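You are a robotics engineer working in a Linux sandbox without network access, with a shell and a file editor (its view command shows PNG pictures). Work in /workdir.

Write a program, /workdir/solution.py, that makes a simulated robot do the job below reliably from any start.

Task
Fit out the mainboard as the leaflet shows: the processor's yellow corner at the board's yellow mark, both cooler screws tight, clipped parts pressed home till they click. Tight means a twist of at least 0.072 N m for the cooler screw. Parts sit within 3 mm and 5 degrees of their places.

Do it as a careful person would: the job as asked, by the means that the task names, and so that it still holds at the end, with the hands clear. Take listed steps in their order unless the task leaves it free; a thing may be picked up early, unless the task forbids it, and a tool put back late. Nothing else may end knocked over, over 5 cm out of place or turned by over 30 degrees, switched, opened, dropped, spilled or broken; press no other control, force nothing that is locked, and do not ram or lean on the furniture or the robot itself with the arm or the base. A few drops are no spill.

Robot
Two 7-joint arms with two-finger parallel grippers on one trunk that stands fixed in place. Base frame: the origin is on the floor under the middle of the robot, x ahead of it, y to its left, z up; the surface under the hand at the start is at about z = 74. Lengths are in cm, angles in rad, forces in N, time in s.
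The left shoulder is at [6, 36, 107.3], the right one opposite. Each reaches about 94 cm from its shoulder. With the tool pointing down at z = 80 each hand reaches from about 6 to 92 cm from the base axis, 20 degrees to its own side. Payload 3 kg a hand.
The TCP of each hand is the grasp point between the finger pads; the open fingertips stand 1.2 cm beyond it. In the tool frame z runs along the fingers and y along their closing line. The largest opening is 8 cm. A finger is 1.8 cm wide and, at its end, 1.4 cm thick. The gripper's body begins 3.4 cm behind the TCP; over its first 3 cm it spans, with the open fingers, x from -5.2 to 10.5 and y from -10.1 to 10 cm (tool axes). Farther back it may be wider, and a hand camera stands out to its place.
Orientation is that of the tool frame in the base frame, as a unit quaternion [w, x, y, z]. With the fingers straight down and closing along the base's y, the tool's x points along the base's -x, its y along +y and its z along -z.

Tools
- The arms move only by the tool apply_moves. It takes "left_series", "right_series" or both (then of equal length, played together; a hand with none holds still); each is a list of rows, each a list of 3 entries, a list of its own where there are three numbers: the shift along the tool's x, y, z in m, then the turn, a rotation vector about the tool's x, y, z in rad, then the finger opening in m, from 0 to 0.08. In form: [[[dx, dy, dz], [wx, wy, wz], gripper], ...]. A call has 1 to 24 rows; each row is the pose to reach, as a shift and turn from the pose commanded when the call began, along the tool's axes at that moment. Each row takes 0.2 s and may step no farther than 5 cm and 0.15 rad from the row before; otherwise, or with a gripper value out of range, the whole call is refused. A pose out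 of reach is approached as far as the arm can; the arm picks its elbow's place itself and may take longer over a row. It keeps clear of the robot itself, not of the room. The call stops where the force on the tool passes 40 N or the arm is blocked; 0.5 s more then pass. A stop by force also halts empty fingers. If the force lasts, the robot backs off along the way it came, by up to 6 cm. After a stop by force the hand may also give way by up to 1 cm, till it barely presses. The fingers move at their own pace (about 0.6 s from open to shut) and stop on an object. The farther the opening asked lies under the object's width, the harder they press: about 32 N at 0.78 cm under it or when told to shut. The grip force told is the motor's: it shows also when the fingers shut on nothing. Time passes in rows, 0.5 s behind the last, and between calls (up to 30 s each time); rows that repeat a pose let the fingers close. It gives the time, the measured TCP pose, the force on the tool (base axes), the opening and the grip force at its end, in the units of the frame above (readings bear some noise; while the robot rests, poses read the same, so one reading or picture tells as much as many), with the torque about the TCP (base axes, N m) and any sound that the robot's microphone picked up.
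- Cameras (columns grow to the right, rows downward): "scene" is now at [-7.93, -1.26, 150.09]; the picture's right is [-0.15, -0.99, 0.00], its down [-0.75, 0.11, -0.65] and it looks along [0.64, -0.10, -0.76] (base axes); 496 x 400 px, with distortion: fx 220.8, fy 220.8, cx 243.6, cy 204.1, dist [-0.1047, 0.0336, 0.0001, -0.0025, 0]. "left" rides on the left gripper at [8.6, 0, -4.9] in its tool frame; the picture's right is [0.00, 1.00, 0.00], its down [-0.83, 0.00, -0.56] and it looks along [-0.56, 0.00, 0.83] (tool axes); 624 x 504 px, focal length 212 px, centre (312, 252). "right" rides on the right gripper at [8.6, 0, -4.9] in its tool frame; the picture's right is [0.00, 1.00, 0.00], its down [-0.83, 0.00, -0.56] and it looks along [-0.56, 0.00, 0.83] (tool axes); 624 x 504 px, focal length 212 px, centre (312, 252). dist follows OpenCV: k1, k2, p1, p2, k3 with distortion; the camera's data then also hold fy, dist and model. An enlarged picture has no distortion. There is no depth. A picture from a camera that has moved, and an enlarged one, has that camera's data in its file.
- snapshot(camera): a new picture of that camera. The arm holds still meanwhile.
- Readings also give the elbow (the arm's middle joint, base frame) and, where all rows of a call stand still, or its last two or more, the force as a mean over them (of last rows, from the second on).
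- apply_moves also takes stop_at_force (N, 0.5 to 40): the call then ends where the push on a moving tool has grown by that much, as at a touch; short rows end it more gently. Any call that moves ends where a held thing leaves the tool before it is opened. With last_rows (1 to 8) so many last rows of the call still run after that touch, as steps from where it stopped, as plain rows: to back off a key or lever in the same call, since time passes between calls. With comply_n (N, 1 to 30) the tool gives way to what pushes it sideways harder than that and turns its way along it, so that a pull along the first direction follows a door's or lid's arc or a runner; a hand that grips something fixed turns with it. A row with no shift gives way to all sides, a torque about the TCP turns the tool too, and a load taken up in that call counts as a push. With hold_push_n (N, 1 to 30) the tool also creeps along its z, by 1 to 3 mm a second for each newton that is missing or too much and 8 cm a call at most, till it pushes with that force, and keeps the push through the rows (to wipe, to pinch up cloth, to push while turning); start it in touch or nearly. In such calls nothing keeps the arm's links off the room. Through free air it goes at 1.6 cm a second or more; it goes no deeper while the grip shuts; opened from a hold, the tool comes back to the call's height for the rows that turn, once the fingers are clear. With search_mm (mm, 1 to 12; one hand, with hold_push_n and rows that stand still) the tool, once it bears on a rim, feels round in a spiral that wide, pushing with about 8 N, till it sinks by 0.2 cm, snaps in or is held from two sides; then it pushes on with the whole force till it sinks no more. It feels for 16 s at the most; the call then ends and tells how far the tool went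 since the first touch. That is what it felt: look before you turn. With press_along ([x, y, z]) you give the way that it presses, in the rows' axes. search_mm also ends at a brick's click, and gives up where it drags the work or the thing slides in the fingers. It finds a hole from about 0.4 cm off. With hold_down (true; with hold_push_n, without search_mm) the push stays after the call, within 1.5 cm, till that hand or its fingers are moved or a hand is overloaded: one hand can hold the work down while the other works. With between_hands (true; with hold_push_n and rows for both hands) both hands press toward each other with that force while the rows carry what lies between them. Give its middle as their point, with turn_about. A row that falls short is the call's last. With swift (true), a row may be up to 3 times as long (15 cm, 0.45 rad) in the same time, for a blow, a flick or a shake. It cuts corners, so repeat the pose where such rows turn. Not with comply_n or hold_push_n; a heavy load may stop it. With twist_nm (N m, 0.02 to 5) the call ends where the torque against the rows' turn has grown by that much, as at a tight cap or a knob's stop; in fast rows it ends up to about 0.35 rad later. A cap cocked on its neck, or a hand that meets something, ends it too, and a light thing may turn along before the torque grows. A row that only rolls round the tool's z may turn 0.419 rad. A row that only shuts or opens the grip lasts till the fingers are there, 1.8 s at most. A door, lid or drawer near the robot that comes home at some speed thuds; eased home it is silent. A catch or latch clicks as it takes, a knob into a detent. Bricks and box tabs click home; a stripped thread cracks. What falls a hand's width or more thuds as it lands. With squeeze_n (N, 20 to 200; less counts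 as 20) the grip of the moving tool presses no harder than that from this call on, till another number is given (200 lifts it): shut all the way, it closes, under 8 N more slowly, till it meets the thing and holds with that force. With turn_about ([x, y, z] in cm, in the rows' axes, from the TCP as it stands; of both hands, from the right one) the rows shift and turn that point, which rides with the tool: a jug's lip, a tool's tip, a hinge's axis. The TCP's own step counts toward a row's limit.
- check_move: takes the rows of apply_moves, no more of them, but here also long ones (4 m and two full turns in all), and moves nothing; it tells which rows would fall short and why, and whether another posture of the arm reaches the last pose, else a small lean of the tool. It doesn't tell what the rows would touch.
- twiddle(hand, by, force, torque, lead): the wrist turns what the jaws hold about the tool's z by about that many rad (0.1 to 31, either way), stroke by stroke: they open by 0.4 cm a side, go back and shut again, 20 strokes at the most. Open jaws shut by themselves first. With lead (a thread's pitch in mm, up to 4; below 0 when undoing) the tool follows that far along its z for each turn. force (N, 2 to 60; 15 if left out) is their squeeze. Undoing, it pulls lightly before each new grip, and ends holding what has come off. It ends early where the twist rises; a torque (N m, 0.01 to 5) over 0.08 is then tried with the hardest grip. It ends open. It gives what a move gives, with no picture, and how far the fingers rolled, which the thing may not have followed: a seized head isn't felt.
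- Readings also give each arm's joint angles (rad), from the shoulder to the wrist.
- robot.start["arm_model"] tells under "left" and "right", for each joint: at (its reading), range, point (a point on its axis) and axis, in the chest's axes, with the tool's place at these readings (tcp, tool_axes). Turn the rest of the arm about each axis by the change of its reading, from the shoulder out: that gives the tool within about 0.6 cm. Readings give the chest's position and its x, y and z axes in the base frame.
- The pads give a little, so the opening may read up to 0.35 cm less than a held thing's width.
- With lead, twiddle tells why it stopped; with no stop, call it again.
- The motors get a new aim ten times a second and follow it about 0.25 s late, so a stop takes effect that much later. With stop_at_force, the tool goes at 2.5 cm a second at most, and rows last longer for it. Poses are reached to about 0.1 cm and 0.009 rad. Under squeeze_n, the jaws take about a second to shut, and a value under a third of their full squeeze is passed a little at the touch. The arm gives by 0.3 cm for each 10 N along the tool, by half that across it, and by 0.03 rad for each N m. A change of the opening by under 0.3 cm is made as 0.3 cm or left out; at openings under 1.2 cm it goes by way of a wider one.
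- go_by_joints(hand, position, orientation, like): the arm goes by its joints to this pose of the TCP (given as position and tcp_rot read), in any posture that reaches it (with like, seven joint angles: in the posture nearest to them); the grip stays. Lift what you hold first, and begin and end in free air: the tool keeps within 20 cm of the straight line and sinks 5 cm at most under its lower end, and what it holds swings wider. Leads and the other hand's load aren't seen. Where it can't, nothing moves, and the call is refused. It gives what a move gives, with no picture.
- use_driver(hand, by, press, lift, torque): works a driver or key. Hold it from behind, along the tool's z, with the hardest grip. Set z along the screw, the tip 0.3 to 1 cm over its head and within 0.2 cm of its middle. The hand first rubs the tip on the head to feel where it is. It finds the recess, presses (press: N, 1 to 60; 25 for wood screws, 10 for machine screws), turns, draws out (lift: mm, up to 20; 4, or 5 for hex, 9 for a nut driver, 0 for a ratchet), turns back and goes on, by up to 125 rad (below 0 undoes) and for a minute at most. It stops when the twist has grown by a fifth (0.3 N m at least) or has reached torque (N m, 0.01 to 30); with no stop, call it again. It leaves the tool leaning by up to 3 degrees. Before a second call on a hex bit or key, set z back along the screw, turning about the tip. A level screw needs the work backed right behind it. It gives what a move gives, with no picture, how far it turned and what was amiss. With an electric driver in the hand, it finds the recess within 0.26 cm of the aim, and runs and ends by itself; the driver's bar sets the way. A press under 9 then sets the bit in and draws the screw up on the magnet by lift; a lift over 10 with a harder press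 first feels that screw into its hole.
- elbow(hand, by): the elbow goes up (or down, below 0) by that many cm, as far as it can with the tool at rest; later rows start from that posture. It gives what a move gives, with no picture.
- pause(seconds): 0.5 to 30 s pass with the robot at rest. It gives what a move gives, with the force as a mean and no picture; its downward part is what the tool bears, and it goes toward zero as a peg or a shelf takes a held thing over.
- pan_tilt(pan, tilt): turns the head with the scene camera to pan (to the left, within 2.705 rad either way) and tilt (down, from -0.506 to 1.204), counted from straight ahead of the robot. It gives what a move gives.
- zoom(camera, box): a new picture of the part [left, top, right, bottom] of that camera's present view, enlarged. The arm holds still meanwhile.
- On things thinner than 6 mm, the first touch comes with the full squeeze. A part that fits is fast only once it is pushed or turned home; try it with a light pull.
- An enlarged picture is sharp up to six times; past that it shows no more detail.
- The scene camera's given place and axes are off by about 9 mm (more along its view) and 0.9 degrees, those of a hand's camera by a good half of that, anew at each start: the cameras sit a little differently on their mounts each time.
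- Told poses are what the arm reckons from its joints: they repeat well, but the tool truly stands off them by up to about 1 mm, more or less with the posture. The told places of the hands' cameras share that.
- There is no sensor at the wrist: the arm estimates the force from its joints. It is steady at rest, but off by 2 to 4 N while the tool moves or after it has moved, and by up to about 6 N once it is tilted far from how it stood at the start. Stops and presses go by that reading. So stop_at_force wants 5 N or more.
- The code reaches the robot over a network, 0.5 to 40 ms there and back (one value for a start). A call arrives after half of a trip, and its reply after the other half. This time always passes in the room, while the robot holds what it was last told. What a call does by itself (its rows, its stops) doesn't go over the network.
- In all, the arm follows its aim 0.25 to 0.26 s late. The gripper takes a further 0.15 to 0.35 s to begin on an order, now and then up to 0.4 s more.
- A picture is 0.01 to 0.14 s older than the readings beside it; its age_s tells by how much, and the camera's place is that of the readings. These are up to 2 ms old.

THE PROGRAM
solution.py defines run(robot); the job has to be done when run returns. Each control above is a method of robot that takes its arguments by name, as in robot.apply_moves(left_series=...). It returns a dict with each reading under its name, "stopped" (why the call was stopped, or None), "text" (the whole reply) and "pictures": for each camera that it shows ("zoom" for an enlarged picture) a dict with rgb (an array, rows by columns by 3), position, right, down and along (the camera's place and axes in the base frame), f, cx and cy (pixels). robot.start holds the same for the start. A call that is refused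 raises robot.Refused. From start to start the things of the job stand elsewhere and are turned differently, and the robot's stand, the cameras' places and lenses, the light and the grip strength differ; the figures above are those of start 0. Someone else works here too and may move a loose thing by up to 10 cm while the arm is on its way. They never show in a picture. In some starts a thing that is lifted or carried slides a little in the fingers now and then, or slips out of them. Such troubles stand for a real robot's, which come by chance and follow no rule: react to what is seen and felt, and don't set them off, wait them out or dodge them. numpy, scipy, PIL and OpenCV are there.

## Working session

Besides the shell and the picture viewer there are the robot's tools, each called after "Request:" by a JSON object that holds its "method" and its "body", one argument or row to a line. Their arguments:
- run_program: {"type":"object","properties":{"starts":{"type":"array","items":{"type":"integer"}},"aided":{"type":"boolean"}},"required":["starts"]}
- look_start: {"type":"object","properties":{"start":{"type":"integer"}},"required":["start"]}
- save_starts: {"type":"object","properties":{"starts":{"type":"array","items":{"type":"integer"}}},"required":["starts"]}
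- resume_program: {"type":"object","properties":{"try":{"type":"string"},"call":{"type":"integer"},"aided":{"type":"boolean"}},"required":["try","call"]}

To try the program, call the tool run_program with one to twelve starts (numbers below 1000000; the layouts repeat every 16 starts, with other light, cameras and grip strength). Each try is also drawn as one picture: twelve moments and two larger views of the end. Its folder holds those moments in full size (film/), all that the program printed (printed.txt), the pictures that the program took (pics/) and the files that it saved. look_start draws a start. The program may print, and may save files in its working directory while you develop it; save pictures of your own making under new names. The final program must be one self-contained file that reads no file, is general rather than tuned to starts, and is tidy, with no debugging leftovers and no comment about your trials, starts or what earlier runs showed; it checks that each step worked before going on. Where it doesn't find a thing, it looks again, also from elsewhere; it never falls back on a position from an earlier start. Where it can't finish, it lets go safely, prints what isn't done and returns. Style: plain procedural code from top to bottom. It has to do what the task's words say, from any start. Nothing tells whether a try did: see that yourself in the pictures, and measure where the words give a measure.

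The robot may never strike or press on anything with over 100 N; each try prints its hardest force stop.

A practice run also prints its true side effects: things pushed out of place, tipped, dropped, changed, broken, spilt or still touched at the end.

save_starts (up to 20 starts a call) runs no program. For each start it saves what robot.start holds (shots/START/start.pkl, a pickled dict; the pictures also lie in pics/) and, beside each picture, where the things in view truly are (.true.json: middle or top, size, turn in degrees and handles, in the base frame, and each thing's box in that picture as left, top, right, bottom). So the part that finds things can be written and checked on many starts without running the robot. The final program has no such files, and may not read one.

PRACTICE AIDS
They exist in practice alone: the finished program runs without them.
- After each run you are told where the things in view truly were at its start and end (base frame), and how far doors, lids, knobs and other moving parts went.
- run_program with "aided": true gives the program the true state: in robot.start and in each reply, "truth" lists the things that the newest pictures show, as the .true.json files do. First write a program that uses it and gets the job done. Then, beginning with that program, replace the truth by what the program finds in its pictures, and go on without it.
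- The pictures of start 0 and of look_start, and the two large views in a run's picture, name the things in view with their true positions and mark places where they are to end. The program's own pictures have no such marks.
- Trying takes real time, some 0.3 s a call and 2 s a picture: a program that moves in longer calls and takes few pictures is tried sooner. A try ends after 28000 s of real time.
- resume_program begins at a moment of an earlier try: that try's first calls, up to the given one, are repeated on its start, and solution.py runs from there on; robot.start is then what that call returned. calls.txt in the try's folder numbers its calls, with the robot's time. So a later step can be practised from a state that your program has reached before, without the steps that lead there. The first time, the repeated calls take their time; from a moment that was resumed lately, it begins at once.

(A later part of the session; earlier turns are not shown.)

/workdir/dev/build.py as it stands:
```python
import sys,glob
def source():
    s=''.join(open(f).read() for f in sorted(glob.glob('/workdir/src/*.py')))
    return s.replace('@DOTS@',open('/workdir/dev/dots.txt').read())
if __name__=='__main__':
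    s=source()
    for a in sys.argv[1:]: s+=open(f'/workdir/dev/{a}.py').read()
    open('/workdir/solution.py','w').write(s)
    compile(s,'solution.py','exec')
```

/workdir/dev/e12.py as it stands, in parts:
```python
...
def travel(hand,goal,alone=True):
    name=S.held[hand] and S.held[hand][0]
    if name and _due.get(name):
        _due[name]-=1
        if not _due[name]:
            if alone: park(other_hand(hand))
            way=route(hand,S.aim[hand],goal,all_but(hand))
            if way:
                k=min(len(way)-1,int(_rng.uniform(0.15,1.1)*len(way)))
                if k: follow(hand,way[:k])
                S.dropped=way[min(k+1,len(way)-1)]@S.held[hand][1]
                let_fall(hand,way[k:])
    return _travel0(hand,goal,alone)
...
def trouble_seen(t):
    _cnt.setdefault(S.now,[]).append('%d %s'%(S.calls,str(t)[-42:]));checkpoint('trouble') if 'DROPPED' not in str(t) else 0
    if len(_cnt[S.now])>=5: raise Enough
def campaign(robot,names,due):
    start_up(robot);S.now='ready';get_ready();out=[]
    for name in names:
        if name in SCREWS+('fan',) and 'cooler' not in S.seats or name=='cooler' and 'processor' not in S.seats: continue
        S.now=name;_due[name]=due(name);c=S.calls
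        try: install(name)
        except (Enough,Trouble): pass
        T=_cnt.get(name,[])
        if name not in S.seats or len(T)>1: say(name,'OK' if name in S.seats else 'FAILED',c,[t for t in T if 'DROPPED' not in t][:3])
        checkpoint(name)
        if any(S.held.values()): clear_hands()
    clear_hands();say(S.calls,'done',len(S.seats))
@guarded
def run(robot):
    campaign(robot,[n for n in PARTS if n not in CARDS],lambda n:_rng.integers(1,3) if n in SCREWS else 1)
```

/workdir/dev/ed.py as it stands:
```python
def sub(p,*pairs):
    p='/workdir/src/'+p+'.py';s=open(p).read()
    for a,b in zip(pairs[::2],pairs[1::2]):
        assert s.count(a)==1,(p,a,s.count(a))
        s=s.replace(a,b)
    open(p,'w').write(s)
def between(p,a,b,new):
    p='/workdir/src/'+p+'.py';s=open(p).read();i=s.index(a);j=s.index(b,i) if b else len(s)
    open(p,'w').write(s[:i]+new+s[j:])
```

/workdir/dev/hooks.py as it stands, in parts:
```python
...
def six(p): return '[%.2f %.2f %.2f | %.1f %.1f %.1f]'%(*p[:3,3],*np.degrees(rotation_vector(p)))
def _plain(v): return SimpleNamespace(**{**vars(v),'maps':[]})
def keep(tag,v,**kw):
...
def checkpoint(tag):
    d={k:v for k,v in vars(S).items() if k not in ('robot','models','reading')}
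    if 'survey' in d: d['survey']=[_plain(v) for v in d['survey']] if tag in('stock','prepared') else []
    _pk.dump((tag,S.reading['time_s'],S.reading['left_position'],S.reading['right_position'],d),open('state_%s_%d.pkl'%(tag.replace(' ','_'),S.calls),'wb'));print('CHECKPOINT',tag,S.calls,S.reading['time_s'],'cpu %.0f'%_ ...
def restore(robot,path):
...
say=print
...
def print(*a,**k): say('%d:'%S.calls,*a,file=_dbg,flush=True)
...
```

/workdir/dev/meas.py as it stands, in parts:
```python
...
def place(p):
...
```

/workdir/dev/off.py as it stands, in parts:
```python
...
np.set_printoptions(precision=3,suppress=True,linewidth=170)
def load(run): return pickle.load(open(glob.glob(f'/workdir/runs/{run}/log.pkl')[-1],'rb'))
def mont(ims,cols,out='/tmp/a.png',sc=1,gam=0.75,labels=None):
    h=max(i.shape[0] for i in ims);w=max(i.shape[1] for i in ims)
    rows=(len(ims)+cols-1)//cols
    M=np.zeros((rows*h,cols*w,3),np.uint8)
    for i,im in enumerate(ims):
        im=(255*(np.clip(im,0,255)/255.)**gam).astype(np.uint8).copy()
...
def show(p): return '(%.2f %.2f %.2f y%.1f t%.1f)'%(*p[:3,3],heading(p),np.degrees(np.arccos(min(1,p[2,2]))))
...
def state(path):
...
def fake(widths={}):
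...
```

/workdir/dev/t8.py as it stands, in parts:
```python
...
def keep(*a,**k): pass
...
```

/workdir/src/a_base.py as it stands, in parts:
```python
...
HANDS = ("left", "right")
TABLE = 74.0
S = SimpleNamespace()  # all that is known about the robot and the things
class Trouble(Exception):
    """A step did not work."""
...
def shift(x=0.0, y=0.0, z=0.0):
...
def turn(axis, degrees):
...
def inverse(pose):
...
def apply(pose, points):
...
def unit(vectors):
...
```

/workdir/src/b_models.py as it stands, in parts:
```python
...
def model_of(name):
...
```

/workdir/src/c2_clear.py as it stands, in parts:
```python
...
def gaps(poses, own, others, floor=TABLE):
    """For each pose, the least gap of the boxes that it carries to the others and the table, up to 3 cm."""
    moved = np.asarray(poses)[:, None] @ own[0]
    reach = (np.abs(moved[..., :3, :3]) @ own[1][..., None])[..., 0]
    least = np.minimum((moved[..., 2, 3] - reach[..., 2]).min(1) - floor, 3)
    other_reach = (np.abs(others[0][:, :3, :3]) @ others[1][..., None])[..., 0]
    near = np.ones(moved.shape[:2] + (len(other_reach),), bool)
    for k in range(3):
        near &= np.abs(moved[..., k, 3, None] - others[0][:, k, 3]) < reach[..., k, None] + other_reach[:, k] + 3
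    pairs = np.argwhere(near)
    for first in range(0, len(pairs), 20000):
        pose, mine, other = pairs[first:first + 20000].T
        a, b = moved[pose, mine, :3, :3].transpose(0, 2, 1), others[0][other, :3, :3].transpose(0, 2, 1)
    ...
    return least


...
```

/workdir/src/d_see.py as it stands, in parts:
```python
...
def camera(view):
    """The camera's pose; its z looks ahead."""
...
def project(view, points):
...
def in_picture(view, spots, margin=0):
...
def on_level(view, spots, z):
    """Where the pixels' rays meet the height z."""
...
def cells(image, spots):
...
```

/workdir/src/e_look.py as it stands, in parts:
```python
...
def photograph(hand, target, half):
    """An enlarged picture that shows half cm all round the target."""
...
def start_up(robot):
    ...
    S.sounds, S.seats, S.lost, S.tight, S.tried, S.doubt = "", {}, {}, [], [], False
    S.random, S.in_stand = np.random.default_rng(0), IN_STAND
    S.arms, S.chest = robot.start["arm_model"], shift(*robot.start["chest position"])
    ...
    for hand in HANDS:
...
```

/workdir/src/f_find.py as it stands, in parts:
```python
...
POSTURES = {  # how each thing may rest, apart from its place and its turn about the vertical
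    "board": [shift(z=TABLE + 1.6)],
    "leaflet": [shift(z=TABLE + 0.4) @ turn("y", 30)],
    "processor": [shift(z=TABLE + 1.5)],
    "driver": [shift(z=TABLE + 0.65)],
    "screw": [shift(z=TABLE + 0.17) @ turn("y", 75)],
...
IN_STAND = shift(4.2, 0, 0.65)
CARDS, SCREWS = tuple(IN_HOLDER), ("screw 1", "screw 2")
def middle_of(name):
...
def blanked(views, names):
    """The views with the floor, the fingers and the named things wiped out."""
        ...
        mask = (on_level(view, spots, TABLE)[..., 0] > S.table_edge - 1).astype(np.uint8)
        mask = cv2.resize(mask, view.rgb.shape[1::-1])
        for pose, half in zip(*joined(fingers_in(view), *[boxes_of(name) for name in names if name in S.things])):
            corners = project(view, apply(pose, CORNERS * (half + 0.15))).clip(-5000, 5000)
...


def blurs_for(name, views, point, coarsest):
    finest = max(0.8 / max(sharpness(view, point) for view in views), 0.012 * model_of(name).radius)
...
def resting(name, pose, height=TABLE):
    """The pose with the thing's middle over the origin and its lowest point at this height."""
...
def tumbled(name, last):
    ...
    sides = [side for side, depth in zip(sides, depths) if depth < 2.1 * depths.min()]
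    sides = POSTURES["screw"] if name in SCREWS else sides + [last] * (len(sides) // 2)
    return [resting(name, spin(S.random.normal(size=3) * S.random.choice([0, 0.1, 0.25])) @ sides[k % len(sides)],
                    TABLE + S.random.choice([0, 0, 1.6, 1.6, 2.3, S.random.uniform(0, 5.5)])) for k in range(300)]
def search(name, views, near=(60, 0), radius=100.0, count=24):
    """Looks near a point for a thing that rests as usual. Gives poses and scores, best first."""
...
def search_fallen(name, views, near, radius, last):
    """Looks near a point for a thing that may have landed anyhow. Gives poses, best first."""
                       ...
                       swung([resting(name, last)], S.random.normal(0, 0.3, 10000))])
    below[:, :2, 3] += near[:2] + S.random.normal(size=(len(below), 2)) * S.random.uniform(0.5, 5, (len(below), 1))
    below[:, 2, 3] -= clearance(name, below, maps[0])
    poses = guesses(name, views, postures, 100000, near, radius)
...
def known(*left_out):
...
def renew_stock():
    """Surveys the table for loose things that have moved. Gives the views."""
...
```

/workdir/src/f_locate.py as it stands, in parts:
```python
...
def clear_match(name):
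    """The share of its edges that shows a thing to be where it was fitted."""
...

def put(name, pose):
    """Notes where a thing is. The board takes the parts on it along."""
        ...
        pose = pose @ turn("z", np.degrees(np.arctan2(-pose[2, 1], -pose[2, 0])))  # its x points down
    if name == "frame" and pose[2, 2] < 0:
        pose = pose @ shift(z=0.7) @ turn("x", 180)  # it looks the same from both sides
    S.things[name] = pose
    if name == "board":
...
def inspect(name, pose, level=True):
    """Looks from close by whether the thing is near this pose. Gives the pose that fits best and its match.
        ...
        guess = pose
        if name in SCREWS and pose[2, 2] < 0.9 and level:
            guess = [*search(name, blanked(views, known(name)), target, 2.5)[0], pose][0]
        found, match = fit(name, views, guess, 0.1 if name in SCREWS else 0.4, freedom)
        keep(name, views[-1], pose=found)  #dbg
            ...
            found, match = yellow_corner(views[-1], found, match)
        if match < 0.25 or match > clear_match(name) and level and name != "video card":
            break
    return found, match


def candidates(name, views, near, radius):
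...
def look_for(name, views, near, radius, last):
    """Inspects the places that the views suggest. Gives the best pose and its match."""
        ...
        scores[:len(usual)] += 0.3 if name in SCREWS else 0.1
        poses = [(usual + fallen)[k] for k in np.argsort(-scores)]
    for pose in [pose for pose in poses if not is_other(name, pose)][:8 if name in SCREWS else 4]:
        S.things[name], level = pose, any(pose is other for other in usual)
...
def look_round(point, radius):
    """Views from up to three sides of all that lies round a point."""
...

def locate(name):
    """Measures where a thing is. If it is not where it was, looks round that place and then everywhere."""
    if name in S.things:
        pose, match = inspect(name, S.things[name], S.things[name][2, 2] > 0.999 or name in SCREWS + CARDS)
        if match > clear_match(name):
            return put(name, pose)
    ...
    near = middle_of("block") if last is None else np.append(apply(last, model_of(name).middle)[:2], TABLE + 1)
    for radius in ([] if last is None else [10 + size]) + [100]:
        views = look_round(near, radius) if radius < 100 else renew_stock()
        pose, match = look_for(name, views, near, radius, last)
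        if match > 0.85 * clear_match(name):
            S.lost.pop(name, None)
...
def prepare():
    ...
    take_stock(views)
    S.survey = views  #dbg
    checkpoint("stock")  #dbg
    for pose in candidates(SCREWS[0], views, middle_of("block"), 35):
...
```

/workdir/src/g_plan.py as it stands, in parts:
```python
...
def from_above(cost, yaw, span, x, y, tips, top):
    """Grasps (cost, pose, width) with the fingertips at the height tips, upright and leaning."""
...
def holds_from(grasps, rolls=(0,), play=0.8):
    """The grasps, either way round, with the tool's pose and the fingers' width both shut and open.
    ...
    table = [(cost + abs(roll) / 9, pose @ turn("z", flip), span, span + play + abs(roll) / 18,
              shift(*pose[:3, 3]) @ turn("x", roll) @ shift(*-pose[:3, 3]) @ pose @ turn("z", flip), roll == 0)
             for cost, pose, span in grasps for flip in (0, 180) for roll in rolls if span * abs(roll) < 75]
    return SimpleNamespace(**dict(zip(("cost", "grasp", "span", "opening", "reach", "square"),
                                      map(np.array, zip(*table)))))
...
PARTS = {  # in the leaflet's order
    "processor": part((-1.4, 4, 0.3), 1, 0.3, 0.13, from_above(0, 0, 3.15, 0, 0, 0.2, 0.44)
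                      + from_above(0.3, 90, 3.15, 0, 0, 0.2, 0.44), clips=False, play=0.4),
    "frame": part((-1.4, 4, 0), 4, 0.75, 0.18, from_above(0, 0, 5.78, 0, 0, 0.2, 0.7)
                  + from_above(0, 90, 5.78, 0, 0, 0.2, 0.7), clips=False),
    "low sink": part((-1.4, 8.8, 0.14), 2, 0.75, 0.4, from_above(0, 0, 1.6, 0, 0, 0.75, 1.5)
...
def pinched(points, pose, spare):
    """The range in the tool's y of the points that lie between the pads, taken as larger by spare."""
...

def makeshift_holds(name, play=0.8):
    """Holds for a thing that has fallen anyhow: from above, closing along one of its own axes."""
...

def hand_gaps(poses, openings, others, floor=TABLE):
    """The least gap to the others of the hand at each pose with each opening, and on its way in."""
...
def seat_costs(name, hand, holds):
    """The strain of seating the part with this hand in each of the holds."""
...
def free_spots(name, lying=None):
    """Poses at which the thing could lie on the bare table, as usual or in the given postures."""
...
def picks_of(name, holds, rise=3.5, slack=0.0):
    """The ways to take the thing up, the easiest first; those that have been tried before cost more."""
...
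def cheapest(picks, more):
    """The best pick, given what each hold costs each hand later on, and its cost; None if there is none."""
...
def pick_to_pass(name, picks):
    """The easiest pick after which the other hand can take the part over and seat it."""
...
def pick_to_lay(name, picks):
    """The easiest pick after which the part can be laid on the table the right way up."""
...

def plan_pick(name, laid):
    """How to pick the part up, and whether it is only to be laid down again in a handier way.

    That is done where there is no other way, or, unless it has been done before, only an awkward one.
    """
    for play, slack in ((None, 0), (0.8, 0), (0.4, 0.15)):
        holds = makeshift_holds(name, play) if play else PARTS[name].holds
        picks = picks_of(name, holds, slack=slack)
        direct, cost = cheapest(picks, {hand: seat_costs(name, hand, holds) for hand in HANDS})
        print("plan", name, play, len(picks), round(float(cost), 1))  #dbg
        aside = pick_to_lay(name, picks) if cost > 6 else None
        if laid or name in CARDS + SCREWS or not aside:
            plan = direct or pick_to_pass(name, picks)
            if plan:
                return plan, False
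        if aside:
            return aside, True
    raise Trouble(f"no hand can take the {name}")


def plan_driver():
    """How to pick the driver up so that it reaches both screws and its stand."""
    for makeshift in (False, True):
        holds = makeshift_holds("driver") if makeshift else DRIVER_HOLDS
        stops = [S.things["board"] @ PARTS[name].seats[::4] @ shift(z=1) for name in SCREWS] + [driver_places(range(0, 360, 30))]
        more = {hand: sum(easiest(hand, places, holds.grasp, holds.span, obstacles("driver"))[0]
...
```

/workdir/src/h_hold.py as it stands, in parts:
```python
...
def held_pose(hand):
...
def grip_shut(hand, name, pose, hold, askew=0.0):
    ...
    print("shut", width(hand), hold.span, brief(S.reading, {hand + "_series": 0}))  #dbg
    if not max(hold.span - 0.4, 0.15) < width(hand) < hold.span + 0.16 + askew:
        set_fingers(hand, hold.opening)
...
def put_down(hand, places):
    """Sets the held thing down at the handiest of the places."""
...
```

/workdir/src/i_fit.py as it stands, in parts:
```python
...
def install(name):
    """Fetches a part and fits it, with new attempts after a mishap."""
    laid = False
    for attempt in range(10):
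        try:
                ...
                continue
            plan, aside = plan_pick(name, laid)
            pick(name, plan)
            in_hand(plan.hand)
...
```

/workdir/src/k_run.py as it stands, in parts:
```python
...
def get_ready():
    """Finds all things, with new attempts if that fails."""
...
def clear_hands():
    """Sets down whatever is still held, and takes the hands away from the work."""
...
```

```bash
cd /workdir; cat > /tmp/p.py <<'E'
exec(open('dev/ed.py').read())
# ---- sides of fan and frame
sub('f_locate','''    if name == "frame" and pose[2, 2] < 0:
        pose = pose @ shift(z=0.7) @ turn("x", 180)  # it looks the same from both sides
''','',
'''def put(name, pose):''','''def shows_top(name, view, pose):
    """Whether the picture shows the grey label on the fan's hub, or the seams at the frame's corners."""
    if name == "fan":
        image = cv2.GaussianBlur(view.rgb.astype(np.float32), (0, 0), 3) * S.balance[view.hand]
        red, _, blue = image[cells(image, project(view, apply(pose, [0, 0, 1.4])))]
        print("hub", (red - blue) / (red + 10))  #dbg
        return red - blue < 0.33 * (red + 10)
    across, along = np.meshgrid(np.linspace(2.45, 2.8, 12), np.linspace(2.245, 2.485, 13))
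    image, seams = np.log(cv2.GaussianBlur(view.rgb[..., 0].astype(np.float32), (0, 0), 0.6) + 5), np.zeros(2)
    for quarter in range(4):
        for side in (-1, 1):
            points = apply(pose @ turn("z", 90 * quarter), np.dstack([side * across, along, 0 * along + 0.7]))
            profile = cv2.remap(image, np.float32(project(view, points) - 0.5), None, cv2.INTER_LINEAR).mean(1)
            seams[quarter % 2] += (np.minimum(profile[:-6], profile[6:]) - profile[3:-3]).max() / 4
    print("seams", seams)  #dbg
    return seams.max() > 0.025


def right_side(name, views, pose):
    """The pose of the fan or the frame, whose two sides have one shape, with its top where that shows."""
    sides = [pose, pose @ shift(z=2 * model_of(name).middle[2]) @ turn("x", 180)]
    facing = np.array([[unit(apply(inverse(side), camera(view)[:3, 3]))[2] for side in sides] for view in views])
    view, side = np.unravel_index(facing.argmax(), facing.shape)
    return sides[side if shows_top(name, views[view], sides[side]) else 1 - side]


def put(name, pose):''',
'''            break
    return found, match
''','''            break
    if name in ("fan", "frame") and name in S.lost and views:
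        found = right_side(name, views, found)
    return found, match
''',
'''        if name in SCREWS and pose[2, 2] < 0.9 and level:
            guess = [*search(name, blanked(views, known(name)), target, 2.5)[0], pose][0]
''','''        if name in SCREWS and not level:
            guess = search_fallen(name, views, target, 1, found)[0]
        elif name in SCREWS and pose[2, 2] < 0.9:
            guess = [*search(name, blanked(views, known(name)), target, 2.5)[0], pose][0]
''',
'''        if match < 0.25 or match > clear_match(name) and level and name != "video card":
''','''        if match < 0.25 or match > clear_match(name) and level and name != "video card":
''',
'''        pose, match = inspect(name, S.things[name], S.things[name][2, 2] > 0.999 or name in SCREWS + CARDS)
''','''        pose, match = inspect(name, S.things[name], rests_as_usual(name))
''',
'''def locate(name):''','''def board_changes():
    """New views of the board, with all wiped out that looks as it did before the screws were fetched."""
    views = []
    for old in S.before:
        travel(old.hand, old.tool)
        view = photograph(old.hand, middle_of("board") + [0, 0, 2], 14)
        view.open = changed(old, view)
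        keep("changes", view, old=_plain(old))  #dbg
        views.append(view)
    return views


def rests_as_usual(name):
    """Whether the thing is thought to rest as it would if it had not fallen."""
    pose = S.things[name]
    if name in SCREWS:
        return pose[2, 2] > 0.98 or abs(pose[2, 2] - 0.26) < 0.1 and pose[2, 3] < TABLE + 0.3
    return pose[2, 2] > 0.999 or name in CARDS


def locate(name):''',
'''    for radius in ([] if last is None else [10 + size]) + [100]:
        views = look_round(near, radius) if radius < 100 else renew_stock()
        pose, match = look_for(name, views, near, radius, last)
''','''    wiped = ["board", *S.seats] if name in SCREWS else []  # there, much looks like a screw
    searches = [(30, board_changes)] * (name in SCREWS) + [(10 + size, lambda: blanked(look_round(near, 10 + size), wiped))]
    for radius, look in searches * (last is not None) + [(100, lambda: blanked(renew_stock(), wiped))]:
        pose, match = look_for(name, look(), near, radius, last)
''')
sub('f_find','''        mask = cv2.resize(mask, view.rgb.shape[1::-1])
''','''        mask = cv2.resize(mask, view.rgb.shape[1::-1]) * view.open
''',
'''def blurs_for(''','''def changed(old, new):
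    """A mask of the spots that differ between two pictures taken from about the same place."""
    spots = np.stack(np.meshgrid(*map(np.arange, new.rgb.shape[1::-1])), -1) + 0.5
    spots = np.float32(project(old, on_level(new, spots, TABLE + 2.5)) - 0.5)
    then, now = (np.log(view.rgb.astype(np.float32).mean(2) + 25) for view in (old, new))
    spots -= cv2.phaseCorrelate(cv2.remap(then, spots, None, cv2.INTER_LINEAR), now)[0]
    then = cv2.remap(then, spots, None, cv2.INTER_LINEAR)
    then += np.median(now - then)
    change = 0
    for blur in (0.8, 2.5):
        a, b = (cv2.GaussianBlur(image, (0, 0), blur) for image in (then, now))
        change += np.abs(b - b.clip(cv2.erode(a, None), cv2.dilate(a, None)))
    change = cv2.GaussianBlur(change * in_picture(old, spots, 10), (0, 0), 3)
    return cv2.dilate(np.uint8(change > max(0.03, 0.3 * change.max())), np.ones((15, 15)))


def blurs_for(''',
'''    sides = POSTURES["screw"] if name in SCREWS else sides + [last] * (len(sides) // 2)
''','''    sides += [last] * (len(sides) // 2)
    if name in SCREWS:
        sides = POSTURES["screw"] * 5 + [turn("y", lean) for lean in (20, 45, 60, 90, 115, 145, 180)]
''',
'''S.random.uniform(0.5, 5, (len(below), 1))
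''','''S.random.uniform(0.05, 0.5, (len(below), 1)) * min(radius, 10)
''')
sub('e_look','S.random, S.in_stand = np.random.default_rng(0), IN_STAND','S.random, S.in_stand, S.before = np.random.default_rng(0), IN_STAND, []')
# ---- last-resort pinch
between('g_plan','def makeshift_holds','def hand_gaps','''def makeshift_holds(name, play=0.8, askew=False):
    """Holds for a thing that has fallen anyhow: from above, closing along one of its own axes.

    Askew, they close in any direction, and the thing may turn in the fingers as they shut.
    """
    model, vertical, grasps = model_of(name), S.things[name][2, :3], []
    ways = np.eye(3)[np.abs(vertical) < 0.55]
    for across in [(turn("z", yaw) @ S.things[name])[0, :3] for yaw in range(0, 180, 15)] if askew else ways:
        frame, up = np.eye(4), unit(vertical - across * (vertical @ across))
        frame[:3, :3] = np.column_stack([np.cross(across, up), across, up])
        frame[:3, 3] = model.middle
        points = apply(inverse(frame), np.vstack([model.face, model.edge]))
        step = min(model.radius / 3, 1.1)
        count = int((points[:, 0].max() + 0.5) / step)
        for x in step * np.arange(-count, count + 1):
            top = points[np.abs(points[:, 0] - x) < 0.9, 2].max(initial=-np.inf)
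            for tips in {max(points[:, 2].min() + 0.1, top - depth) for depth in (0.32, 0.5, 1, 1.7)[not askew:]}:
                for cost, pose, _ in from_above(abs(x) / 3, 0, 0, x, 0, tips, top) if top > tips + 0.2 else []:
                    inner, outer = pinched(points, pose, -0.1), pinched(points, pose, 0.1)
                    if 0.3 < np.ptp(inner) and np.ptp(outer) < 7.1 and (askew or np.ptp(outer) < np.ptp(inner) + 0.1):
                        span = outer if askew else inner
                        grasps.append((cost + 0.6 / (top - tips), frame @ pose @ shift(y=span.mean()), np.ptp(span)))
    if not grasps:
        raise Trouble(f"the {name} offers no hold")
    holds = holds_from(grasps, play=play)
    holds.least *= not askew
    return holds


''')
sub('g_plan','''roll == 0)
             for cost''','''roll == 0, span - 0.4)
             for cost''','''"reach", "square"),''','''"reach", "square", "least"),''')
between('g_plan','def plan_pick','def plan_driver','''def plan_pick(name, laid):
    """How to pick the part up, and what for: to "seat" it, to "lay" it down in a handier way, or to "free" it.

    It is laid down where there is no other way, or, unless that has been done before, only an awkward one.
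    """
    for play, slack in ((None, 0), (0.8, 0), (0.4, 0.15)):
        holds = makeshift_holds(name, play) if play else PARTS[name].holds
        picks = picks_of(name, holds, slack=slack)
        direct, cost = cheapest(picks, {hand: seat_costs(name, hand, holds) for hand in HANDS})
        print("plan", name, play, len(picks), round(float(cost), 1))  #dbg
        aside = pick_to_lay(name, picks) if cost > 6 else None
        if laid or name in CARDS + SCREWS or not aside:
            plan = direct or pick_to_pass(name, picks)
            if plan:
                return plan, "seat"
        if aside:
            return aside, "lay"
    for play, slack in ((0.7, 0), (0.4, 0.15), (0.3, 0.35)):
        for plan in picks_of(name, makeshift_holds(name, play, askew=True), slack=slack):
            print("plan askew", name, play, round(float(plan.cost), 1))  #dbg
            return plan, "free"
    raise Trouble(f"no hand can take the {name}")


''')
sub('h_hold','max(hold.span - 0.4, 0.15) <','max(hold.least, 0.15) <')
sub('i_fit','''            plan, aside = plan_pick(name, laid)
''','''            plan, purpose = plan_pick(name, laid)
''','''            if aside:
                put_down(plan.hand, free_spots(name))
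                laid = True
''','''            if purpose == "free":
                put_down(plan.hand, free_spots(name, [resting(name, held_pose(plan.hand))]))
            elif purpose == "lay":
                put_down(plan.hand, free_spots(name))
                laid = True
''','''                return
            locate(name)
''','''                return
            if name in SCREWS and not S.before:
                S.before = look_round(middle_of("board") + [0, 0, 2], 14)
            locate(name)
''','for attempt in range(10):','for attempt in range(14):')
E
python3 /tmp/p.py
cat > /tmp/t.py <<'E'
exec(open('/workdir/dev/off.py').read())
for f in ['040_start202/state_trouble_878.pkl','040_start197/state_trouble_971.pkl']:
    state(f);fake();n='screw 2';t=time.time()
    p,w=plan_pick(n,False);print(w,p.hand,show(p.pose@p.hold.reach),p.hold.span,time.time()-t)
E
python3 /tmp/t.py; sed -n '/^def look_for/,/^def look_round/p' src/f_locate.py | head -5
```

```text
plan screw 2 None 0 inf
plan screw 2 0.8 0 inf
plan screw 2 0.4 2 inf
plan askew screw 2 0.7 1.7
free left (53.64 -0.32 75.65 y75.0 t180.0) 1.3536076853779562 83.37075614929199
plan screw 2 None 0 inf
plan screw 2 0.8 0 inf
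plan screw 2 0.4 0 inf
plan askew screw 2 0.7 2.1
free left (49.36 -7.06 78.55 y0.0 t180.0) 1.096335710232406 109.18634414672852
def look_for(name, views, near, radius, last):
    """Inspects the places that the views suggest. Gives the best pose and its match."""
    usual, fallen, best = candidates(name, views, near, radius), [], (None, 0)
    poses = usual
    if last is not None and name != "board":
```

```bash
cd /workdir; cat > /tmp/p.py <<'E'
exec(open('dev/ed.py').read())
sub('c2_clear','''    moved = np.asarray(poses)[:, None] @ own[0]
''','''    if len(poses) > 500:
        return np.concatenate([gaps(half, own, others, floor) for half in np.array_split(poses, 2)])
    moved = np.asarray(poses)[:, None] @ own[0]
''')
sub('f_locate','''        poses = [(usual + fallen)[k] for k in np.argsort(-scores)]
''','''        poses = [(usual + fallen)[k] for k in np.argsort(-scores) if scores[k] > 0.25 or k < len(usual)]
''','    S.survey = views  #dbg\n','')
s=open('dev/hooks.py').read()
s=s.replace("def _plain(v): return SimpleNamespace(**{**vars(v),'maps':[]})",
"def _plain(v): return SimpleNamespace(**{**vars(v),'maps':[],'rgb':cv2.imencode('.jpg',v.rgb,[1,96])[1],'open':cv2.imencode('.png',v.open)[1]})")
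s=s.replace("    if 'survey' in d: d['survey']=[_plain(v) for v in d['survey']] if tag in('stock','prepared') else []\n","    d['before']=[]\n")
s=s.replace("'cpu %.0f'%_tm.process_time())","'cpu %.0f'%_tm.process_time(),'MB',__import__('resource').getrusage(0).ru_maxrss//1024)")
open('dev/hooks.py','w').write(s)
s=open('dev/off.py').read()
s=s.replace("def load(run): return pickle.load(open(glob.glob(f'/workdir/runs/{run}/log.pkl')[-1],'rb'))","""def load(run):
    L=pickle.load(open(glob.glob(f'/workdir/runs/{run}/log.pkl')[-1],'rb'))
    for l in L:
        for v in (l.get('view'),l.get('old')):
            if v is not None and v.rgb.ndim<3: v.rgb=cv2.imdecode(v.rgb,1);v.open=cv2.imdecode(v.open,0)
    return L""")
open('dev/off.py','w').write(s)
s=open('dev/e12.py').read()
s=s[:s.index('def campaign')].replace('_rng.uniform(0.15,1.1)','_rng.uniform(0.35,1.15)').replace('>=5: raise','>=8: raise')
s+='''
_left={};_bring0=bring_over;_top0=shows_top;_force=set()
def bring_over(hand,seat,height):
    n=S.held[hand][0]
    if _left.get(n): _left[n]-=1;_due[n]=1
    return _bring0(hand,seat,height)
def shows_top(name,view,pose):
    r=_top0(name,view,pose)
    if name in _force: _force.discard(name);print('FORCED flip',r);return False
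    return r
def campaign(robot,names,drops,flips=()):
    start_up(robot);S.now='ready';get_ready()
    for name in names:
        if name in SCREWS+('fan',) and 'cooler' not in S.seats or name=='cooler' and 'processor' not in S.seats: continue
        S.now=name;_left[name]=drops.get(name,0);c=S.calls
        if name in flips: _force.add(name);S.lost[name]=S.things.pop(name)
        try: install(name)
        except (Enough,Trouble): pass
        T=_cnt.get(name,[]);U=[t for t in T if 'DROPPED' not in t]
        if name not in S.seats or U: say(name,'OK' if name in S.seats else 'FAILED',c,len(T)-len(U),U[:3])
        checkpoint(name)
        if any(S.held.values()): clear_hands()
    clear_hands();say(S.calls,'done',len(S.seats))
'''
open('dev/e13.py','w').write(s)
open('dev/e14.py','w').write('''
@guarded
def run(robot):
    k=int(_os.getcwd().split('start')[-1])
    campaign(robot,['processor','frame','low sink','tall sink','drive sink','cooler',*SCREWS]+['fan']*(k%2),{'screw 1':2,'screw 2':2},['fan'] if k%2 else ['frame'])
''')
E
python3 /tmp/p.py; python3 dev/build.py hooks e13 e14; python3 dev/lint.py
```

```text
undefined set()
unused {'__qualname__', '_ts0', '_pick0', '__doc__', 'restore', '__firstlineno__', '__static_attributes__', '__module__'}
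S ['aim', 'arms', 'balance', 'before', 'calls', 'chest', 'doubt', 'dropped', 'held', 'idle', 'in_stand', 'lost', 'models', 'mount', 'now', 'noway', 'opening', 'origin', 'plain', 'random', 'reading', 'resting', 'robot', 'seats', 'sounds', 'table_edge', 'things', 'tight', 'tried', 'troubles', 'truth']
long [1262, 1569, 1623, 1883, 2494, 2496, 2500, 2511, 2525, 2536, 2539, 2544, 2555, 2572, 2587, 2601]
```

Request:
{"method": "run_program", "body": {
  "starts": [208,211,212,213,216,217,221,223],
  "aided": true
}}

```text
start 208: the program ran to its end; ended at 2171 s after 1151 calls; force stops 3, the hardest at 57 N; side effects: none; picture: runs/041_start208/film.png
truly, at the start (base frame, cm): bare mainboard middle [58.6, -14.3, 76.1], turned 173.0 degrees; processor middle [49.0, 10.0, 75.7], turned -98.0 degrees; socket frame middle [48.8, 25.1, 74.4], turned 145.0 degrees; processor cooler middle [77.3, 13.7, 75.8], turned 142.0 degrees; tall regulator heat sink middle [58.9, 24.4, 75.1], turned 93.0 degrees; low regulator heat sink middle [58.6, 15.9, 74.7], turned 134.0 degrees; chipset heat sink middle [50.0, 34.4, 74.6], turned -69.0 degrees; drive heat sink middle [65.2, 15.9, 74.5], turned -102.0 degrees; cooler screw middle [58.1, 9.4, 74.4], turned 166.0 degrees; cooler screw middle [48.7, 1.4, 74.4], turned -116.0 degrees; cooler fan middle [73.0, 31.4, 74.7], turned 85.0 degrees; memory stick middle [48.7, -44.0, 76.3], turned -171.0 degrees; memory stick middle [53.0, -43.4, 76.3], turned -171.0 degrees; video card middle [64.0, -52.2, 75.6], turned -22.0 degrees; network card middle [59.1, -43.0, 77.6], turned -81.0 degrees; processor rest middle [49.0, 10.0, 74.7], turned -98.0 degrees
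truly, at the end (base frame, cm): bare mainboard middle [58.5, -14.3, 76.1], turned 173.0 degrees; processor middle [59.4, -18.4, 76.1], turned 173.0 degrees; socket frame middle [59.4, -18.4, 76.0], turned -7.0 degrees; processor cooler middle [59.4, -18.5, 78.1], turned -7.0 degrees; tall regulator heat sink middle [66.5, -19.7, 76.9], turned 173.0 degrees; low regulator heat sink middle [58.8, -23.2, 76.5], turned -7.0 degrees; chipset heat sink middle [50.0, 34.4, 74.6], turned -69.0 degrees; drive heat sink middle [62.3, -13.3, 76.3], turned -7.0 degrees; cooler screw middle [62.4, -22.4, 75.9], turned -7.0 degrees; cooler screw middle [54.7, -17.8, 77.1], turned -67.0 degrees; cooler fan middle [73.0, 31.4, 74.7], turned 85.0 degrees; memory stick middle [48.7, -44.0, 76.3], turned -171.0 degrees; memory stick middle [53.0, -43.4, 76.3], turned -171.0 degrees; video card middle [64.0, -52.2, 75.6], turned -22.0 degrees; network card middle [59.1, -43.0, 77.6], turned -81.0 degrees; card holder middle [59.2, -43.4, 75.4], turned -81.0 degrees
processor OK 59 0 ['83 e processor has slipped out of the fingers']
frame OK 136 0 ['200 the frame has slipped out of the fingers']
drive sink OK 363 0 ['386  drive sink has slipped out of the fingers']
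screw 2 FAILED 697 1 ['769 the right hand has met something', '810 the right hand has met something', '858 the right hand has met something']
1151 done 7

start 211: the program ran to its end; ended at 1817 s after 1156 calls; force stops 0; side effects: none; picture: runs/041_start211/film.png
truly, at the start (base frame, cm): bare mainboard middle [51.9, -14.4, 76.1], turned 1.0 degrees; processor middle [42.2, 8.2, 75.7], turned -100.0 degrees; socket frame middle [52.7, 17.6, 74.4], turned -77.0 degrees; processor cooler middle [72.5, 8.0, 75.8], turned -72.0 degrees; tall regulator heat sink middle [47.9, 36.4, 75.1], turned 63.0 degrees; low regulator heat sink middle [66.7, 22.9, 74.7], turned -32.0 degrees; chipset heat sink middle [39.9, 21.2, 74.6], turned 83.0 degrees; drive heat sink middle [72.7, -15.4, 74.5], turned -84.0 degrees; cooler screw middle [61.1, 11.5, 74.4], turned 6.0 degrees; cooler screw middle [44.4, 1.4, 74.4], turned -96.0 degrees; cooler fan middle [89.4, 14.9, 74.7], turned -86.0 degrees; memory stick middle [42.2, -45.3, 76.3], turned -166.0 degrees; memory stick middle [46.5, -44.2, 76.3], turned -166.0 degrees; video card middle [66.9, -34.7, 75.4], turned -37.0 degrees; network card middle [52.4, -43.2, 77.6], turned -76.0 degrees; screw block middle [55.3, 4.5, 74.7], turned 0.0 degrees
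truly, at the end (base frame, cm): bare mainboard middle [52.0, -14.7, 76.1], turned 1.0 degrees; processor middle [50.5, -10.7, 76.1], turned 1.0 degrees; socket frame middle [50.5, -10.7, 76.0], turned 91.0 degrees; processor cooler middle [50.5, -10.7, 78.1], turned -179.0 degrees; tall regulator heat sink middle [43.3, -10.5, 76.9], turned 1.0 degrees; low regulator heat sink middle [50.4, -5.9, 76.5], turned -179.0 degrees; chipset heat sink middle [39.9, 21.2, 74.6], turned 83.0 degrees; drive heat sink middle [48.4, -16.1, 76.3], turned -179.0 degrees; cooler screw middle [55.2, -10.6, 77.1], turned -1.0 degrees; cooler screw middle [45.8, -10.8, 77.1], turned -114.0 degrees; cooler fan middle [50.5, -10.7, 80.1], turned 91.0 degrees; memory stick middle [42.2, -45.3, 76.3], turned -166.0 degrees; memory stick middle [46.5, -44.2, 76.3], turned -166.0 degrees; video card middle [66.9, -34.7, 75.4], turned -37.0 degrees; network card middle [52.4, -43.2, 77.6], turned -76.0 degrees; electric cross screwdriver middle [74.7, -58.2, 89.9], turned -85.0 degrees
low sink OK 146 0 ['177 he low sink has slipped out of the fingers']
fan OK 698 0 ['822  has to be gripped anew to be pressed home', '898  has to be gripped anew to be pressed home', '973  has to be gripped anew to be pressed home']
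1156 done 9

start 212: the program ran to its end; ended at 2703 s after 1453 calls; force stops 0; side effects: none; picture: runs/041_start212/film.png
truly, at the start (base frame, cm): bare mainboard middle [47.3, -16.4, 76.1], turned -89.0 degrees; processor middle [44.7, 3.3, 75.7], turned -87.0 degrees; socket frame middle [42.3, 14.6, 74.4], turned -63.0 degrees; processor cooler middle [71.6, 11.5, 75.8], turned 102.0 degrees; tall regulator heat sink middle [62.0, 22.9, 75.1], turned -126.0 degrees; low regulator heat sink middle [64.5, -11.7, 74.7], turned -1.0 degrees; chipset heat sink middle [53.1, 14.6, 74.6], turned -95.0 degrees; drive heat sink middle [53.2, 25.6, 74.5], turned 32.0 degrees; cooler screw middle [61.3, -2.7, 74.4], turned 108.0 degrees; cooler fan middle [76.1, 22.7, 74.7], turned 14.0 degrees; memory stick middle [41.1, -46.6, 76.3], turned -160.0 degrees; memory stick middle [45.2, -45.1, 76.3], turned -160.0 degrees; video card middle [67.6, -22.4, 75.1], turned 88.0 degrees; network card middle [51.0, -43.5, 77.6], turned -70.0 degrees; screw block middle [55.3, 4.5, 74.7], turned 0.0 degrees; processor rest middle [44.7, 3.3, 74.7], turned -87.0 degrees
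truly, at the end (base frame, cm): bare mainboard middle [47.3, -16.4, 76.1], turned -89.0 degrees; processor middle [51.3, -15.0, 76.1], turned -89.0 degrees; socket frame middle [51.3, -15.0, 75.9], turned 91.0 degrees; processor cooler middle [51.3, -14.9, 78.1], turned 91.0 degrees; tall regulator heat sink middle [51.6, -7.7, 76.9], turned 91.0 degrees; low regulator heat sink middle [56.1, -14.9, 76.5], turned -89.0 degrees; chipset heat sink middle [53.1, 14.6, 74.6], turned -95.0 degrees; drive heat sink middle [45.8, -12.8, 76.3], turned 91.0 degrees; cooler screw middle [51.4, -19.6, 77.1], turned -73.0 degrees; cooler screw middle [54.7, -11.6, 76.0], turned -16.0 degrees; cooler fan middle [76.1, 22.7, 74.7], turned 14.0 degrees; memory stick middle [41.1, -46.6, 76.3], turned -160.0 degrees; memory stick middle [45.2, -45.1, 76.3], turned -160.0 degrees; video card middle [67.6, -22.4, 75.1], turned 88.0 degrees; network card middle [51.0, -43.5, 77.6], turned -70.0 degrees; electric cross screwdriver middle [72.2, -58.4, 89.9], turned -106.0 degrees
truly, parts that move: way bar (green end pushed in: it drives in; red: o slides from -5 (shut) to 5 (open) mm: 5 at the start, 5 to 5 on the way, 5 at the end
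screw 2 FAILED 544 0 ['604 he fingers did not get hold of the screw 2', '749 the screw 2 is not to be seen', '865 the screw 2 is not to be seen']
1453 done 7

start 213: the program ran to its end; ended at 1941 s after 1003 calls; force stops 0; side effects: none; picture: runs/041_start213/film.png
truly, at the start (base frame, cm): bare mainboard middle [55.7, -10.1, 76.1], turned 4.0 degrees; processor middle [44.9, 7.0, 75.7], turned -81.0 degrees; socket frame middle [45.0, 21.2, 74.4], turned -138.0 degrees; processor cooler middle [73.7, 11.1, 75.8], turned -107.0 degrees; tall regulator heat sink middle [54.3, 20.3, 75.1], turned -86.0 degrees; low regulator heat sink middle [76.9, -4.8, 74.7], turned 18.0 degrees; chipset heat sink middle [56.4, 39.6, 74.6], turned -96.0 degrees; drive heat sink middle [72.6, 33.7, 74.5], turned 76.0 degrees; cooler screw middle [53.9, 6.5, 75.5], turned -71.0 degrees; cooler screw middle [56.3, 16.2, 74.4], turned 82.0 degrees; cooler fan middle [56.7, 30.2, 74.7], turned -37.0 degrees; memory stick middle [47.8, -34.6, 76.3], turned 165.0 degrees; memory stick middle [52.1, -35.7, 76.3], turned 165.0 degrees; video card middle [61.1, -42.9, 77.0], turned 76.0 degrees; network card middle [57.7, -37.7, 77.6], turned -105.0 degrees; cross screwdriver middle [80.4, -42.6, 84.1], turned -85.0 degrees
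truly, at the end (base frame, cm): bare mainboard middle [55.7, -10.1, 76.1], turned 4.0 degrees; processor middle [54.0, -6.2, 76.1], turned 4.0 degrees; socket frame middle [54.0, -6.2, 76.0], turned 4.0 degrees; processor cooler middle [54.0, -6.2, 78.1], turned -176.0 degrees; tall regulator heat sink middle [46.8, -6.3, 76.9], turned 4.0 degrees; low regulator heat sink middle [53.7, -1.4, 76.5], turned -176.0 degrees; chipset heat sink middle [56.4, 39.6, 74.6], turned -96.0 degrees; drive heat sink middle [52.2, -11.7, 76.3], turned -176.0 degrees; cooler screw middle [49.3, -6.5, 77.1], turned 131.0 degrees; cooler screw middle [59.0, -4.2, 76.0], turned 34.0 degrees; cooler fan middle [54.0, -6.2, 80.1], turned 94.0 degrees; memory stick middle [47.8, -34.6, 76.3], turned 165.0 degrees; memory stick middle [52.1, -35.7, 76.3], turned 165.0 degrees; video card middle [61.1, -42.9, 77.0], turned 76.0 degrees; network card middle [57.7, -37.7, 77.6], turned -105.0 degrees; card holder middle [57.6, -38.2, 75.4], turned -105.0 degrees
screw 1 FAILED 298 2 ['461 the screw 1 is no longer where it was', '533 he fingers did not get hold of the screw 1', '622 the screw 1 is no longer where it was']
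fan OK 912 0 ['930 the fan is no longer where it was']
1003 done 8

start 216: the program ran to its end; ended at 2139 s after 1116 calls; force stops 0; side effects: none; picture: runs/041_start216/film.png
truly, at the start (base frame, cm): bare mainboard middle [65.6, -0.7, 76.1], turned 0.0 degrees; processor middle [49.5, 20.0, 75.7], turned -114.0 degrees; socket frame middle [62.9, 38.3, 74.4], turned -15.0 degrees; processor cooler middle [68.8, 21.3, 75.8], turned -177.0 degrees; tall regulator heat sink middle [55.0, 35.4, 75.1], turned 25.0 degrees; low regulator heat sink middle [83.5, 25.7, 74.7], turned 54.0 degrees; chipset heat sink middle [47.6, 38.5, 74.6], turned -99.0 degrees; drive heat sink middle [43.0, 29.9, 74.5], turned 93.0 degrees; cooler screw middle [57.6, 24.0, 74.4], turned 167.0 degrees; cooler screw middle [50.8, 11.8, 74.4], turned 71.0 degrees; cooler fan middle [74.0, 35.6, 74.7], turned 27.0 degrees; memory stick middle [46.2, -28.7, 76.3], turned 177.0 degrees; memory stick middle [50.6, -29.0, 76.3], turned 177.0 degrees; video card middle [72.4, -17.6, 75.4], turned 150.0 degrees; network card middle [56.5, -29.9, 77.6], turned -93.0 degrees; processor rest middle [49.5, 20.0, 74.7], turned -114.0 degrees
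truly, at the end (base frame, cm): bare mainboard middle [64.3, -0.2, 76.1], turned 4.0 degrees; processor middle [62.7, 3.7, 76.1], turned 4.0 degrees; socket frame middle [62.6, 3.7, 75.9], turned -86.0 degrees; processor cooler middle [62.9, 5.0, 78.7], turned 163.0 degrees; tall regulator heat sink middle [55.4, 3.5, 76.9], turned -175.0 degrees; low regulator heat sink middle [62.3, 8.5, 76.5], turned 4.0 degrees; chipset heat sink middle [47.6, 38.5, 74.6], turned -99.0 degrees; drive heat sink middle [60.9, -1.9, 76.3], turned -176.0 degrees; cooler screw middle [58.2, 5.9, 75.9], turned 17.0 degrees; cooler screw middle [67.3, 4.1, 77.1], turned 40.0 degrees; cooler fan middle [74.0, 35.6, 74.7], turned 27.0 degrees; memory stick middle [46.2, -28.7, 76.3], turned 177.0 degrees; memory stick middle [50.6, -29.0, 76.3], turned 177.0 degrees; video card middle [72.4, -17.5, 75.1], turned 150.0 degrees; network card middle [56.5, -29.9, 77.6], turned -93.0 degrees; electric cross screwdriver middle [75.0, -51.6, 89.9], turned -96.0 degrees
screw 2 FAILED 468 2 ['666 he fingers did not get hold of the screw 2', '745 he fingers did not get hold of the screw 2', '820 the screw 2 has slipped out of the fingers']
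1116 done 7

start 217: the program ran to its end; ended at 3185 s after 1840 calls; force stops 1, the hardest at 40 N; side effects: none; picture: runs/041_start217/film.png
truly, at the start (base frame, cm): bare mainboard middle [73.0, -0.8, 76.1], turned -90.0 degrees; processor middle [61.5, 27.1, 75.7], turned -78.0 degrees; socket frame middle [55.8, -11.0, 74.4], turned -61.0 degrees; processor cooler middle [81.9, 39.5, 75.8], turned -87.0 degrees; tall regulator heat sink middle [57.2, 16.8, 75.1], turned -136.0 degrees; low regulator heat sink middle [78.2, 51.8, 74.7], turned 176.0 degrees; chipset heat sink middle [64.9, 42.5, 74.6], turned 45.0 degrees; drive heat sink middle [56.6, 8.6, 74.5], turned 132.0 degrees; cooler fan middle [93.0, 36.7, 74.7], turned -149.0 degrees; memory stick middle [63.3, -25.9, 76.3], turned 166.0 degrees; memory stick middle [67.6, -27.0, 76.3], turned 166.0 degrees; video card middle [75.6, -38.8, 75.7], turned 152.0 degrees; network card middle [73.2, -29.0, 77.6], turned -104.0 degrees; processor rest middle [61.5, 27.1, 74.7], turned -78.0 degrees; screw block middle [70.3, 19.5, 74.7], turned 0.0 degrees; card holder middle [73.2, -29.4, 75.4], turned -104.0 degrees
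truly, at the end (base frame, cm): bare mainboard middle [72.6, -0.8, 76.1], turned -90.0 degrees; processor middle [76.6, 0.6, 76.1], turned -90.0 degrees; socket frame middle [76.5, 0.7, 76.0], turned -180.0 degrees; processor cooler middle [76.5, 0.7, 78.1], turned -89.0 degrees; tall regulator heat sink middle [76.9, 7.9, 76.9], turned 90.0 degrees; low regulator heat sink middle [81.3, 0.7, 76.5], turned -90.0 degrees; chipset heat sink middle [64.9, 42.5, 74.6], turned 45.0 degrees; drive heat sink middle [71.1, 2.8, 76.3], turned 90.0 degrees; cooler fan middle [76.5, 0.7, 80.1], turned -179.0 degrees; memory stick middle [63.3, -25.9, 76.3], turned 166.0 degrees; memory stick middle [67.6, -27.0, 76.3], turned 166.0 degrees; video card middle [75.6, -38.8, 75.7], turned 152.0 degrees; network card middle [73.2, -29.0, 77.6], turned -104.0 degrees; processor rest middle [61.5, 27.1, 74.7], turned -78.0 degrees
truly, parts that move: way bar (green end pushed in: it drives in; red: o slides from -5 (shut) to 5 (open) mm: 5 at the start, 5 to 5 on the way, 5 at the end
screw 2 FAILED 500 1 ['686 the screw 2 is not to be seen', '810 the screw 2 is not to be seen', '923 the screw 2 is not to be seen']
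fan OK 1463 0 ['1495 the fingers did not get hold of the fan', '1637  has to be gripped anew to be pressed home', '1758  has to be gripped anew to be pressed home']
1840 done 8

start 221: the program ran to its end; ended at 1820 s after 1135 calls; force stops 0; side effects: none; picture: runs/041_start221/film.png
truly, at the start (base frame, cm): bare mainboard middle [64.4, -10.0, 76.1], turned 5.0 degrees; processor middle [55.6, 9.1, 75.7], turned -89.0 degrees; socket frame middle [67.9, 39.5, 74.4], turned -68.0 degrees; processor cooler middle [79.5, 15.5, 75.8], turned 21.0 degrees; tall regulator heat sink middle [60.2, 24.2, 75.1], turned -8.0 degrees; low regulator heat sink middle [78.7, 33.4, 74.7], turned 159.0 degrees; chipset heat sink middle [52.9, 21.0, 74.6], turned -47.0 degrees; drive heat sink middle [67.0, 18.3, 74.5], turned -93.0 degrees; cooler screw middle [58.2, 16.1, 74.4], turned 84.0 degrees; cooler screw middle [61.5, 17.7, 74.4], turned 105.0 degrees; cooler fan middle [54.6, 37.3, 74.7], turned 28.0 degrees; memory stick middle [50.1, -35.6, 76.3], turned -178.0 degrees; memory stick middle [54.5, -35.4, 76.3], turned -178.0 degrees; video card middle [74.6, -32.3, 75.5], turned 51.0 degrees; network card middle [60.5, -35.7, 77.6], turned -88.0 degrees; card holder middle [60.6, -36.2, 75.4], turned -88.0 degrees
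truly, at the end (base frame, cm): bare mainboard middle [64.3, -10.0, 76.1], turned 5.0 degrees; processor middle [62.6, -6.2, 76.1], turned 5.0 degrees; socket frame middle [62.6, -6.1, 76.0], turned 95.0 degrees; processor cooler middle [62.5, -6.1, 78.1], turned -175.0 degrees; tall regulator heat sink middle [55.4, -6.4, 76.9], turned 5.0 degrees; low regulator heat sink middle [62.2, -1.4, 76.5], turned -175.0 degrees; chipset heat sink middle [52.9, 21.0, 74.6], turned -47.0 degrees; drive heat sink middle [60.8, -11.7, 76.3], turned -175.0 degrees; cooler screw middle [57.9, -6.6, 77.1], turned 135.0 degrees; cooler fan middle [62.5, -6.1, 80.1], turned 95.0 degrees; memory stick middle [50.1, -35.6, 76.3], turned -178.0 degrees; memory stick middle [54.5, -35.4, 76.3], turned -178.0 degrees; video card middle [74.6, -32.3, 75.5], turned 51.0 degrees; network card middle [60.5, -35.7, 77.6], turned -88.0 degrees; card holder middle [60.6, -36.2, 75.4], turned -88.0 degrees; electric cross screwdriver middle [88.0, -50.3, 89.9], turned -91.0 degrees
fan OK 803 0 ['877  has to be gripped anew to be pressed home', '954  has to be gripped anew to be pressed home', '1038  has to be gripped anew to be pressed home']
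1135 done 9

start 223: the program ran to its end; ended at 3653 s after 1970 calls; force stops 1, the hardest at 44 N; side effects: none; picture: runs/041_start223/film.png
truly, at the start (base frame, cm): bare mainboard middle [56.7, -15.0, 76.1], turned 85.0 degrees; processor middle [54.2, 3.8, 75.7], turned -90.0 degrees; socket frame middle [86.3, 20.8, 74.4], turned -78.0 degrees; processor cooler middle [78.8, 5.3, 75.8], turned 65.0 degrees; tall regulator heat sink middle [59.6, 29.3, 75.1], turned -49.0 degrees; low regulator heat sink middle [54.0, 19.5, 74.7], turned -112.0 degrees; chipset heat sink middle [69.1, 36.2, 74.6], turned -23.0 degrees; drive heat sink middle [60.6, 12.9, 74.5], turned 68.0 degrees; cooler screw middle [70.7, 13.9, 74.4], turned -138.0 degrees; cooler fan middle [77.4, 22.4, 74.7], turned 174.0 degrees; memory stick middle [57.2, -42.8, 76.3], turned -179.0 degrees; memory stick middle [61.6, -42.7, 76.3], turned -179.0 degrees; video card middle [78.8, -19.9, 75.1], turned 109.0 degrees; network card middle [67.6, -43.1, 77.6], turned -89.0 degrees; processor rest middle [54.2, 3.8, 74.7], turned -90.0 degrees; card holder middle [67.7, -43.6, 75.4], turned -89.0 degrees
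truly, at the end (base frame, cm): bare mainboard middle [57.9, -16.1, 76.1], turned 88.0 degrees; processor middle [53.8, -17.3, 76.1], turned 88.0 degrees; socket frame middle [53.8, -17.3, 75.9], turned -92.0 degrees; processor cooler middle [53.8, -17.3, 78.1], turned -92.0 degrees; tall regulator heat sink middle [53.2, -24.5, 76.9], turned -92.0 degrees; low regulator heat sink middle [49.0, -17.2, 76.5], turned -92.0 degrees; chipset heat sink middle [69.1, 36.2, 74.6], turned -23.0 degrees; drive heat sink middle [59.1, -19.7, 76.3], turned 88.0 degrees; cooler screw middle [53.6, -11.4, 76.0], turned -32.0 degrees; cooler fan middle [53.8, -17.3, 80.1], turned -92.0 degrees; memory stick middle [57.2, -42.8, 76.3], turned -179.0 degrees; memory stick middle [61.6, -42.7, 76.3], turned -179.0 degrees; video card middle [78.8, -19.9, 75.1], turned 109.0 degrees; network card middle [67.6, -43.1, 77.6], turned -89.0 degrees; card holder middle [67.7, -43.6, 75.4], turned -89.0 degrees
frame OK 101 0 ['112 the frame is no longer where it was']
screw 1 FAILED 361 1 ['496 the fingers met something', '667 the screw 1 is not to be seen', '765 the screw 1 is no longer where it was']
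screw 2 FAILED 1246 1 ['1353 the screw 2 is no longer where it was', '1368 the screw 2 is no longer where it was', '1442 he fingers did not get hold of the screw 2']
fan OK 1586 0 ['1658  has to be gripped anew to be pressed home', '1742  has to be gripped anew to be pressed home', '1837  has to be gripped anew to be pressed home']
1970 done 7
```

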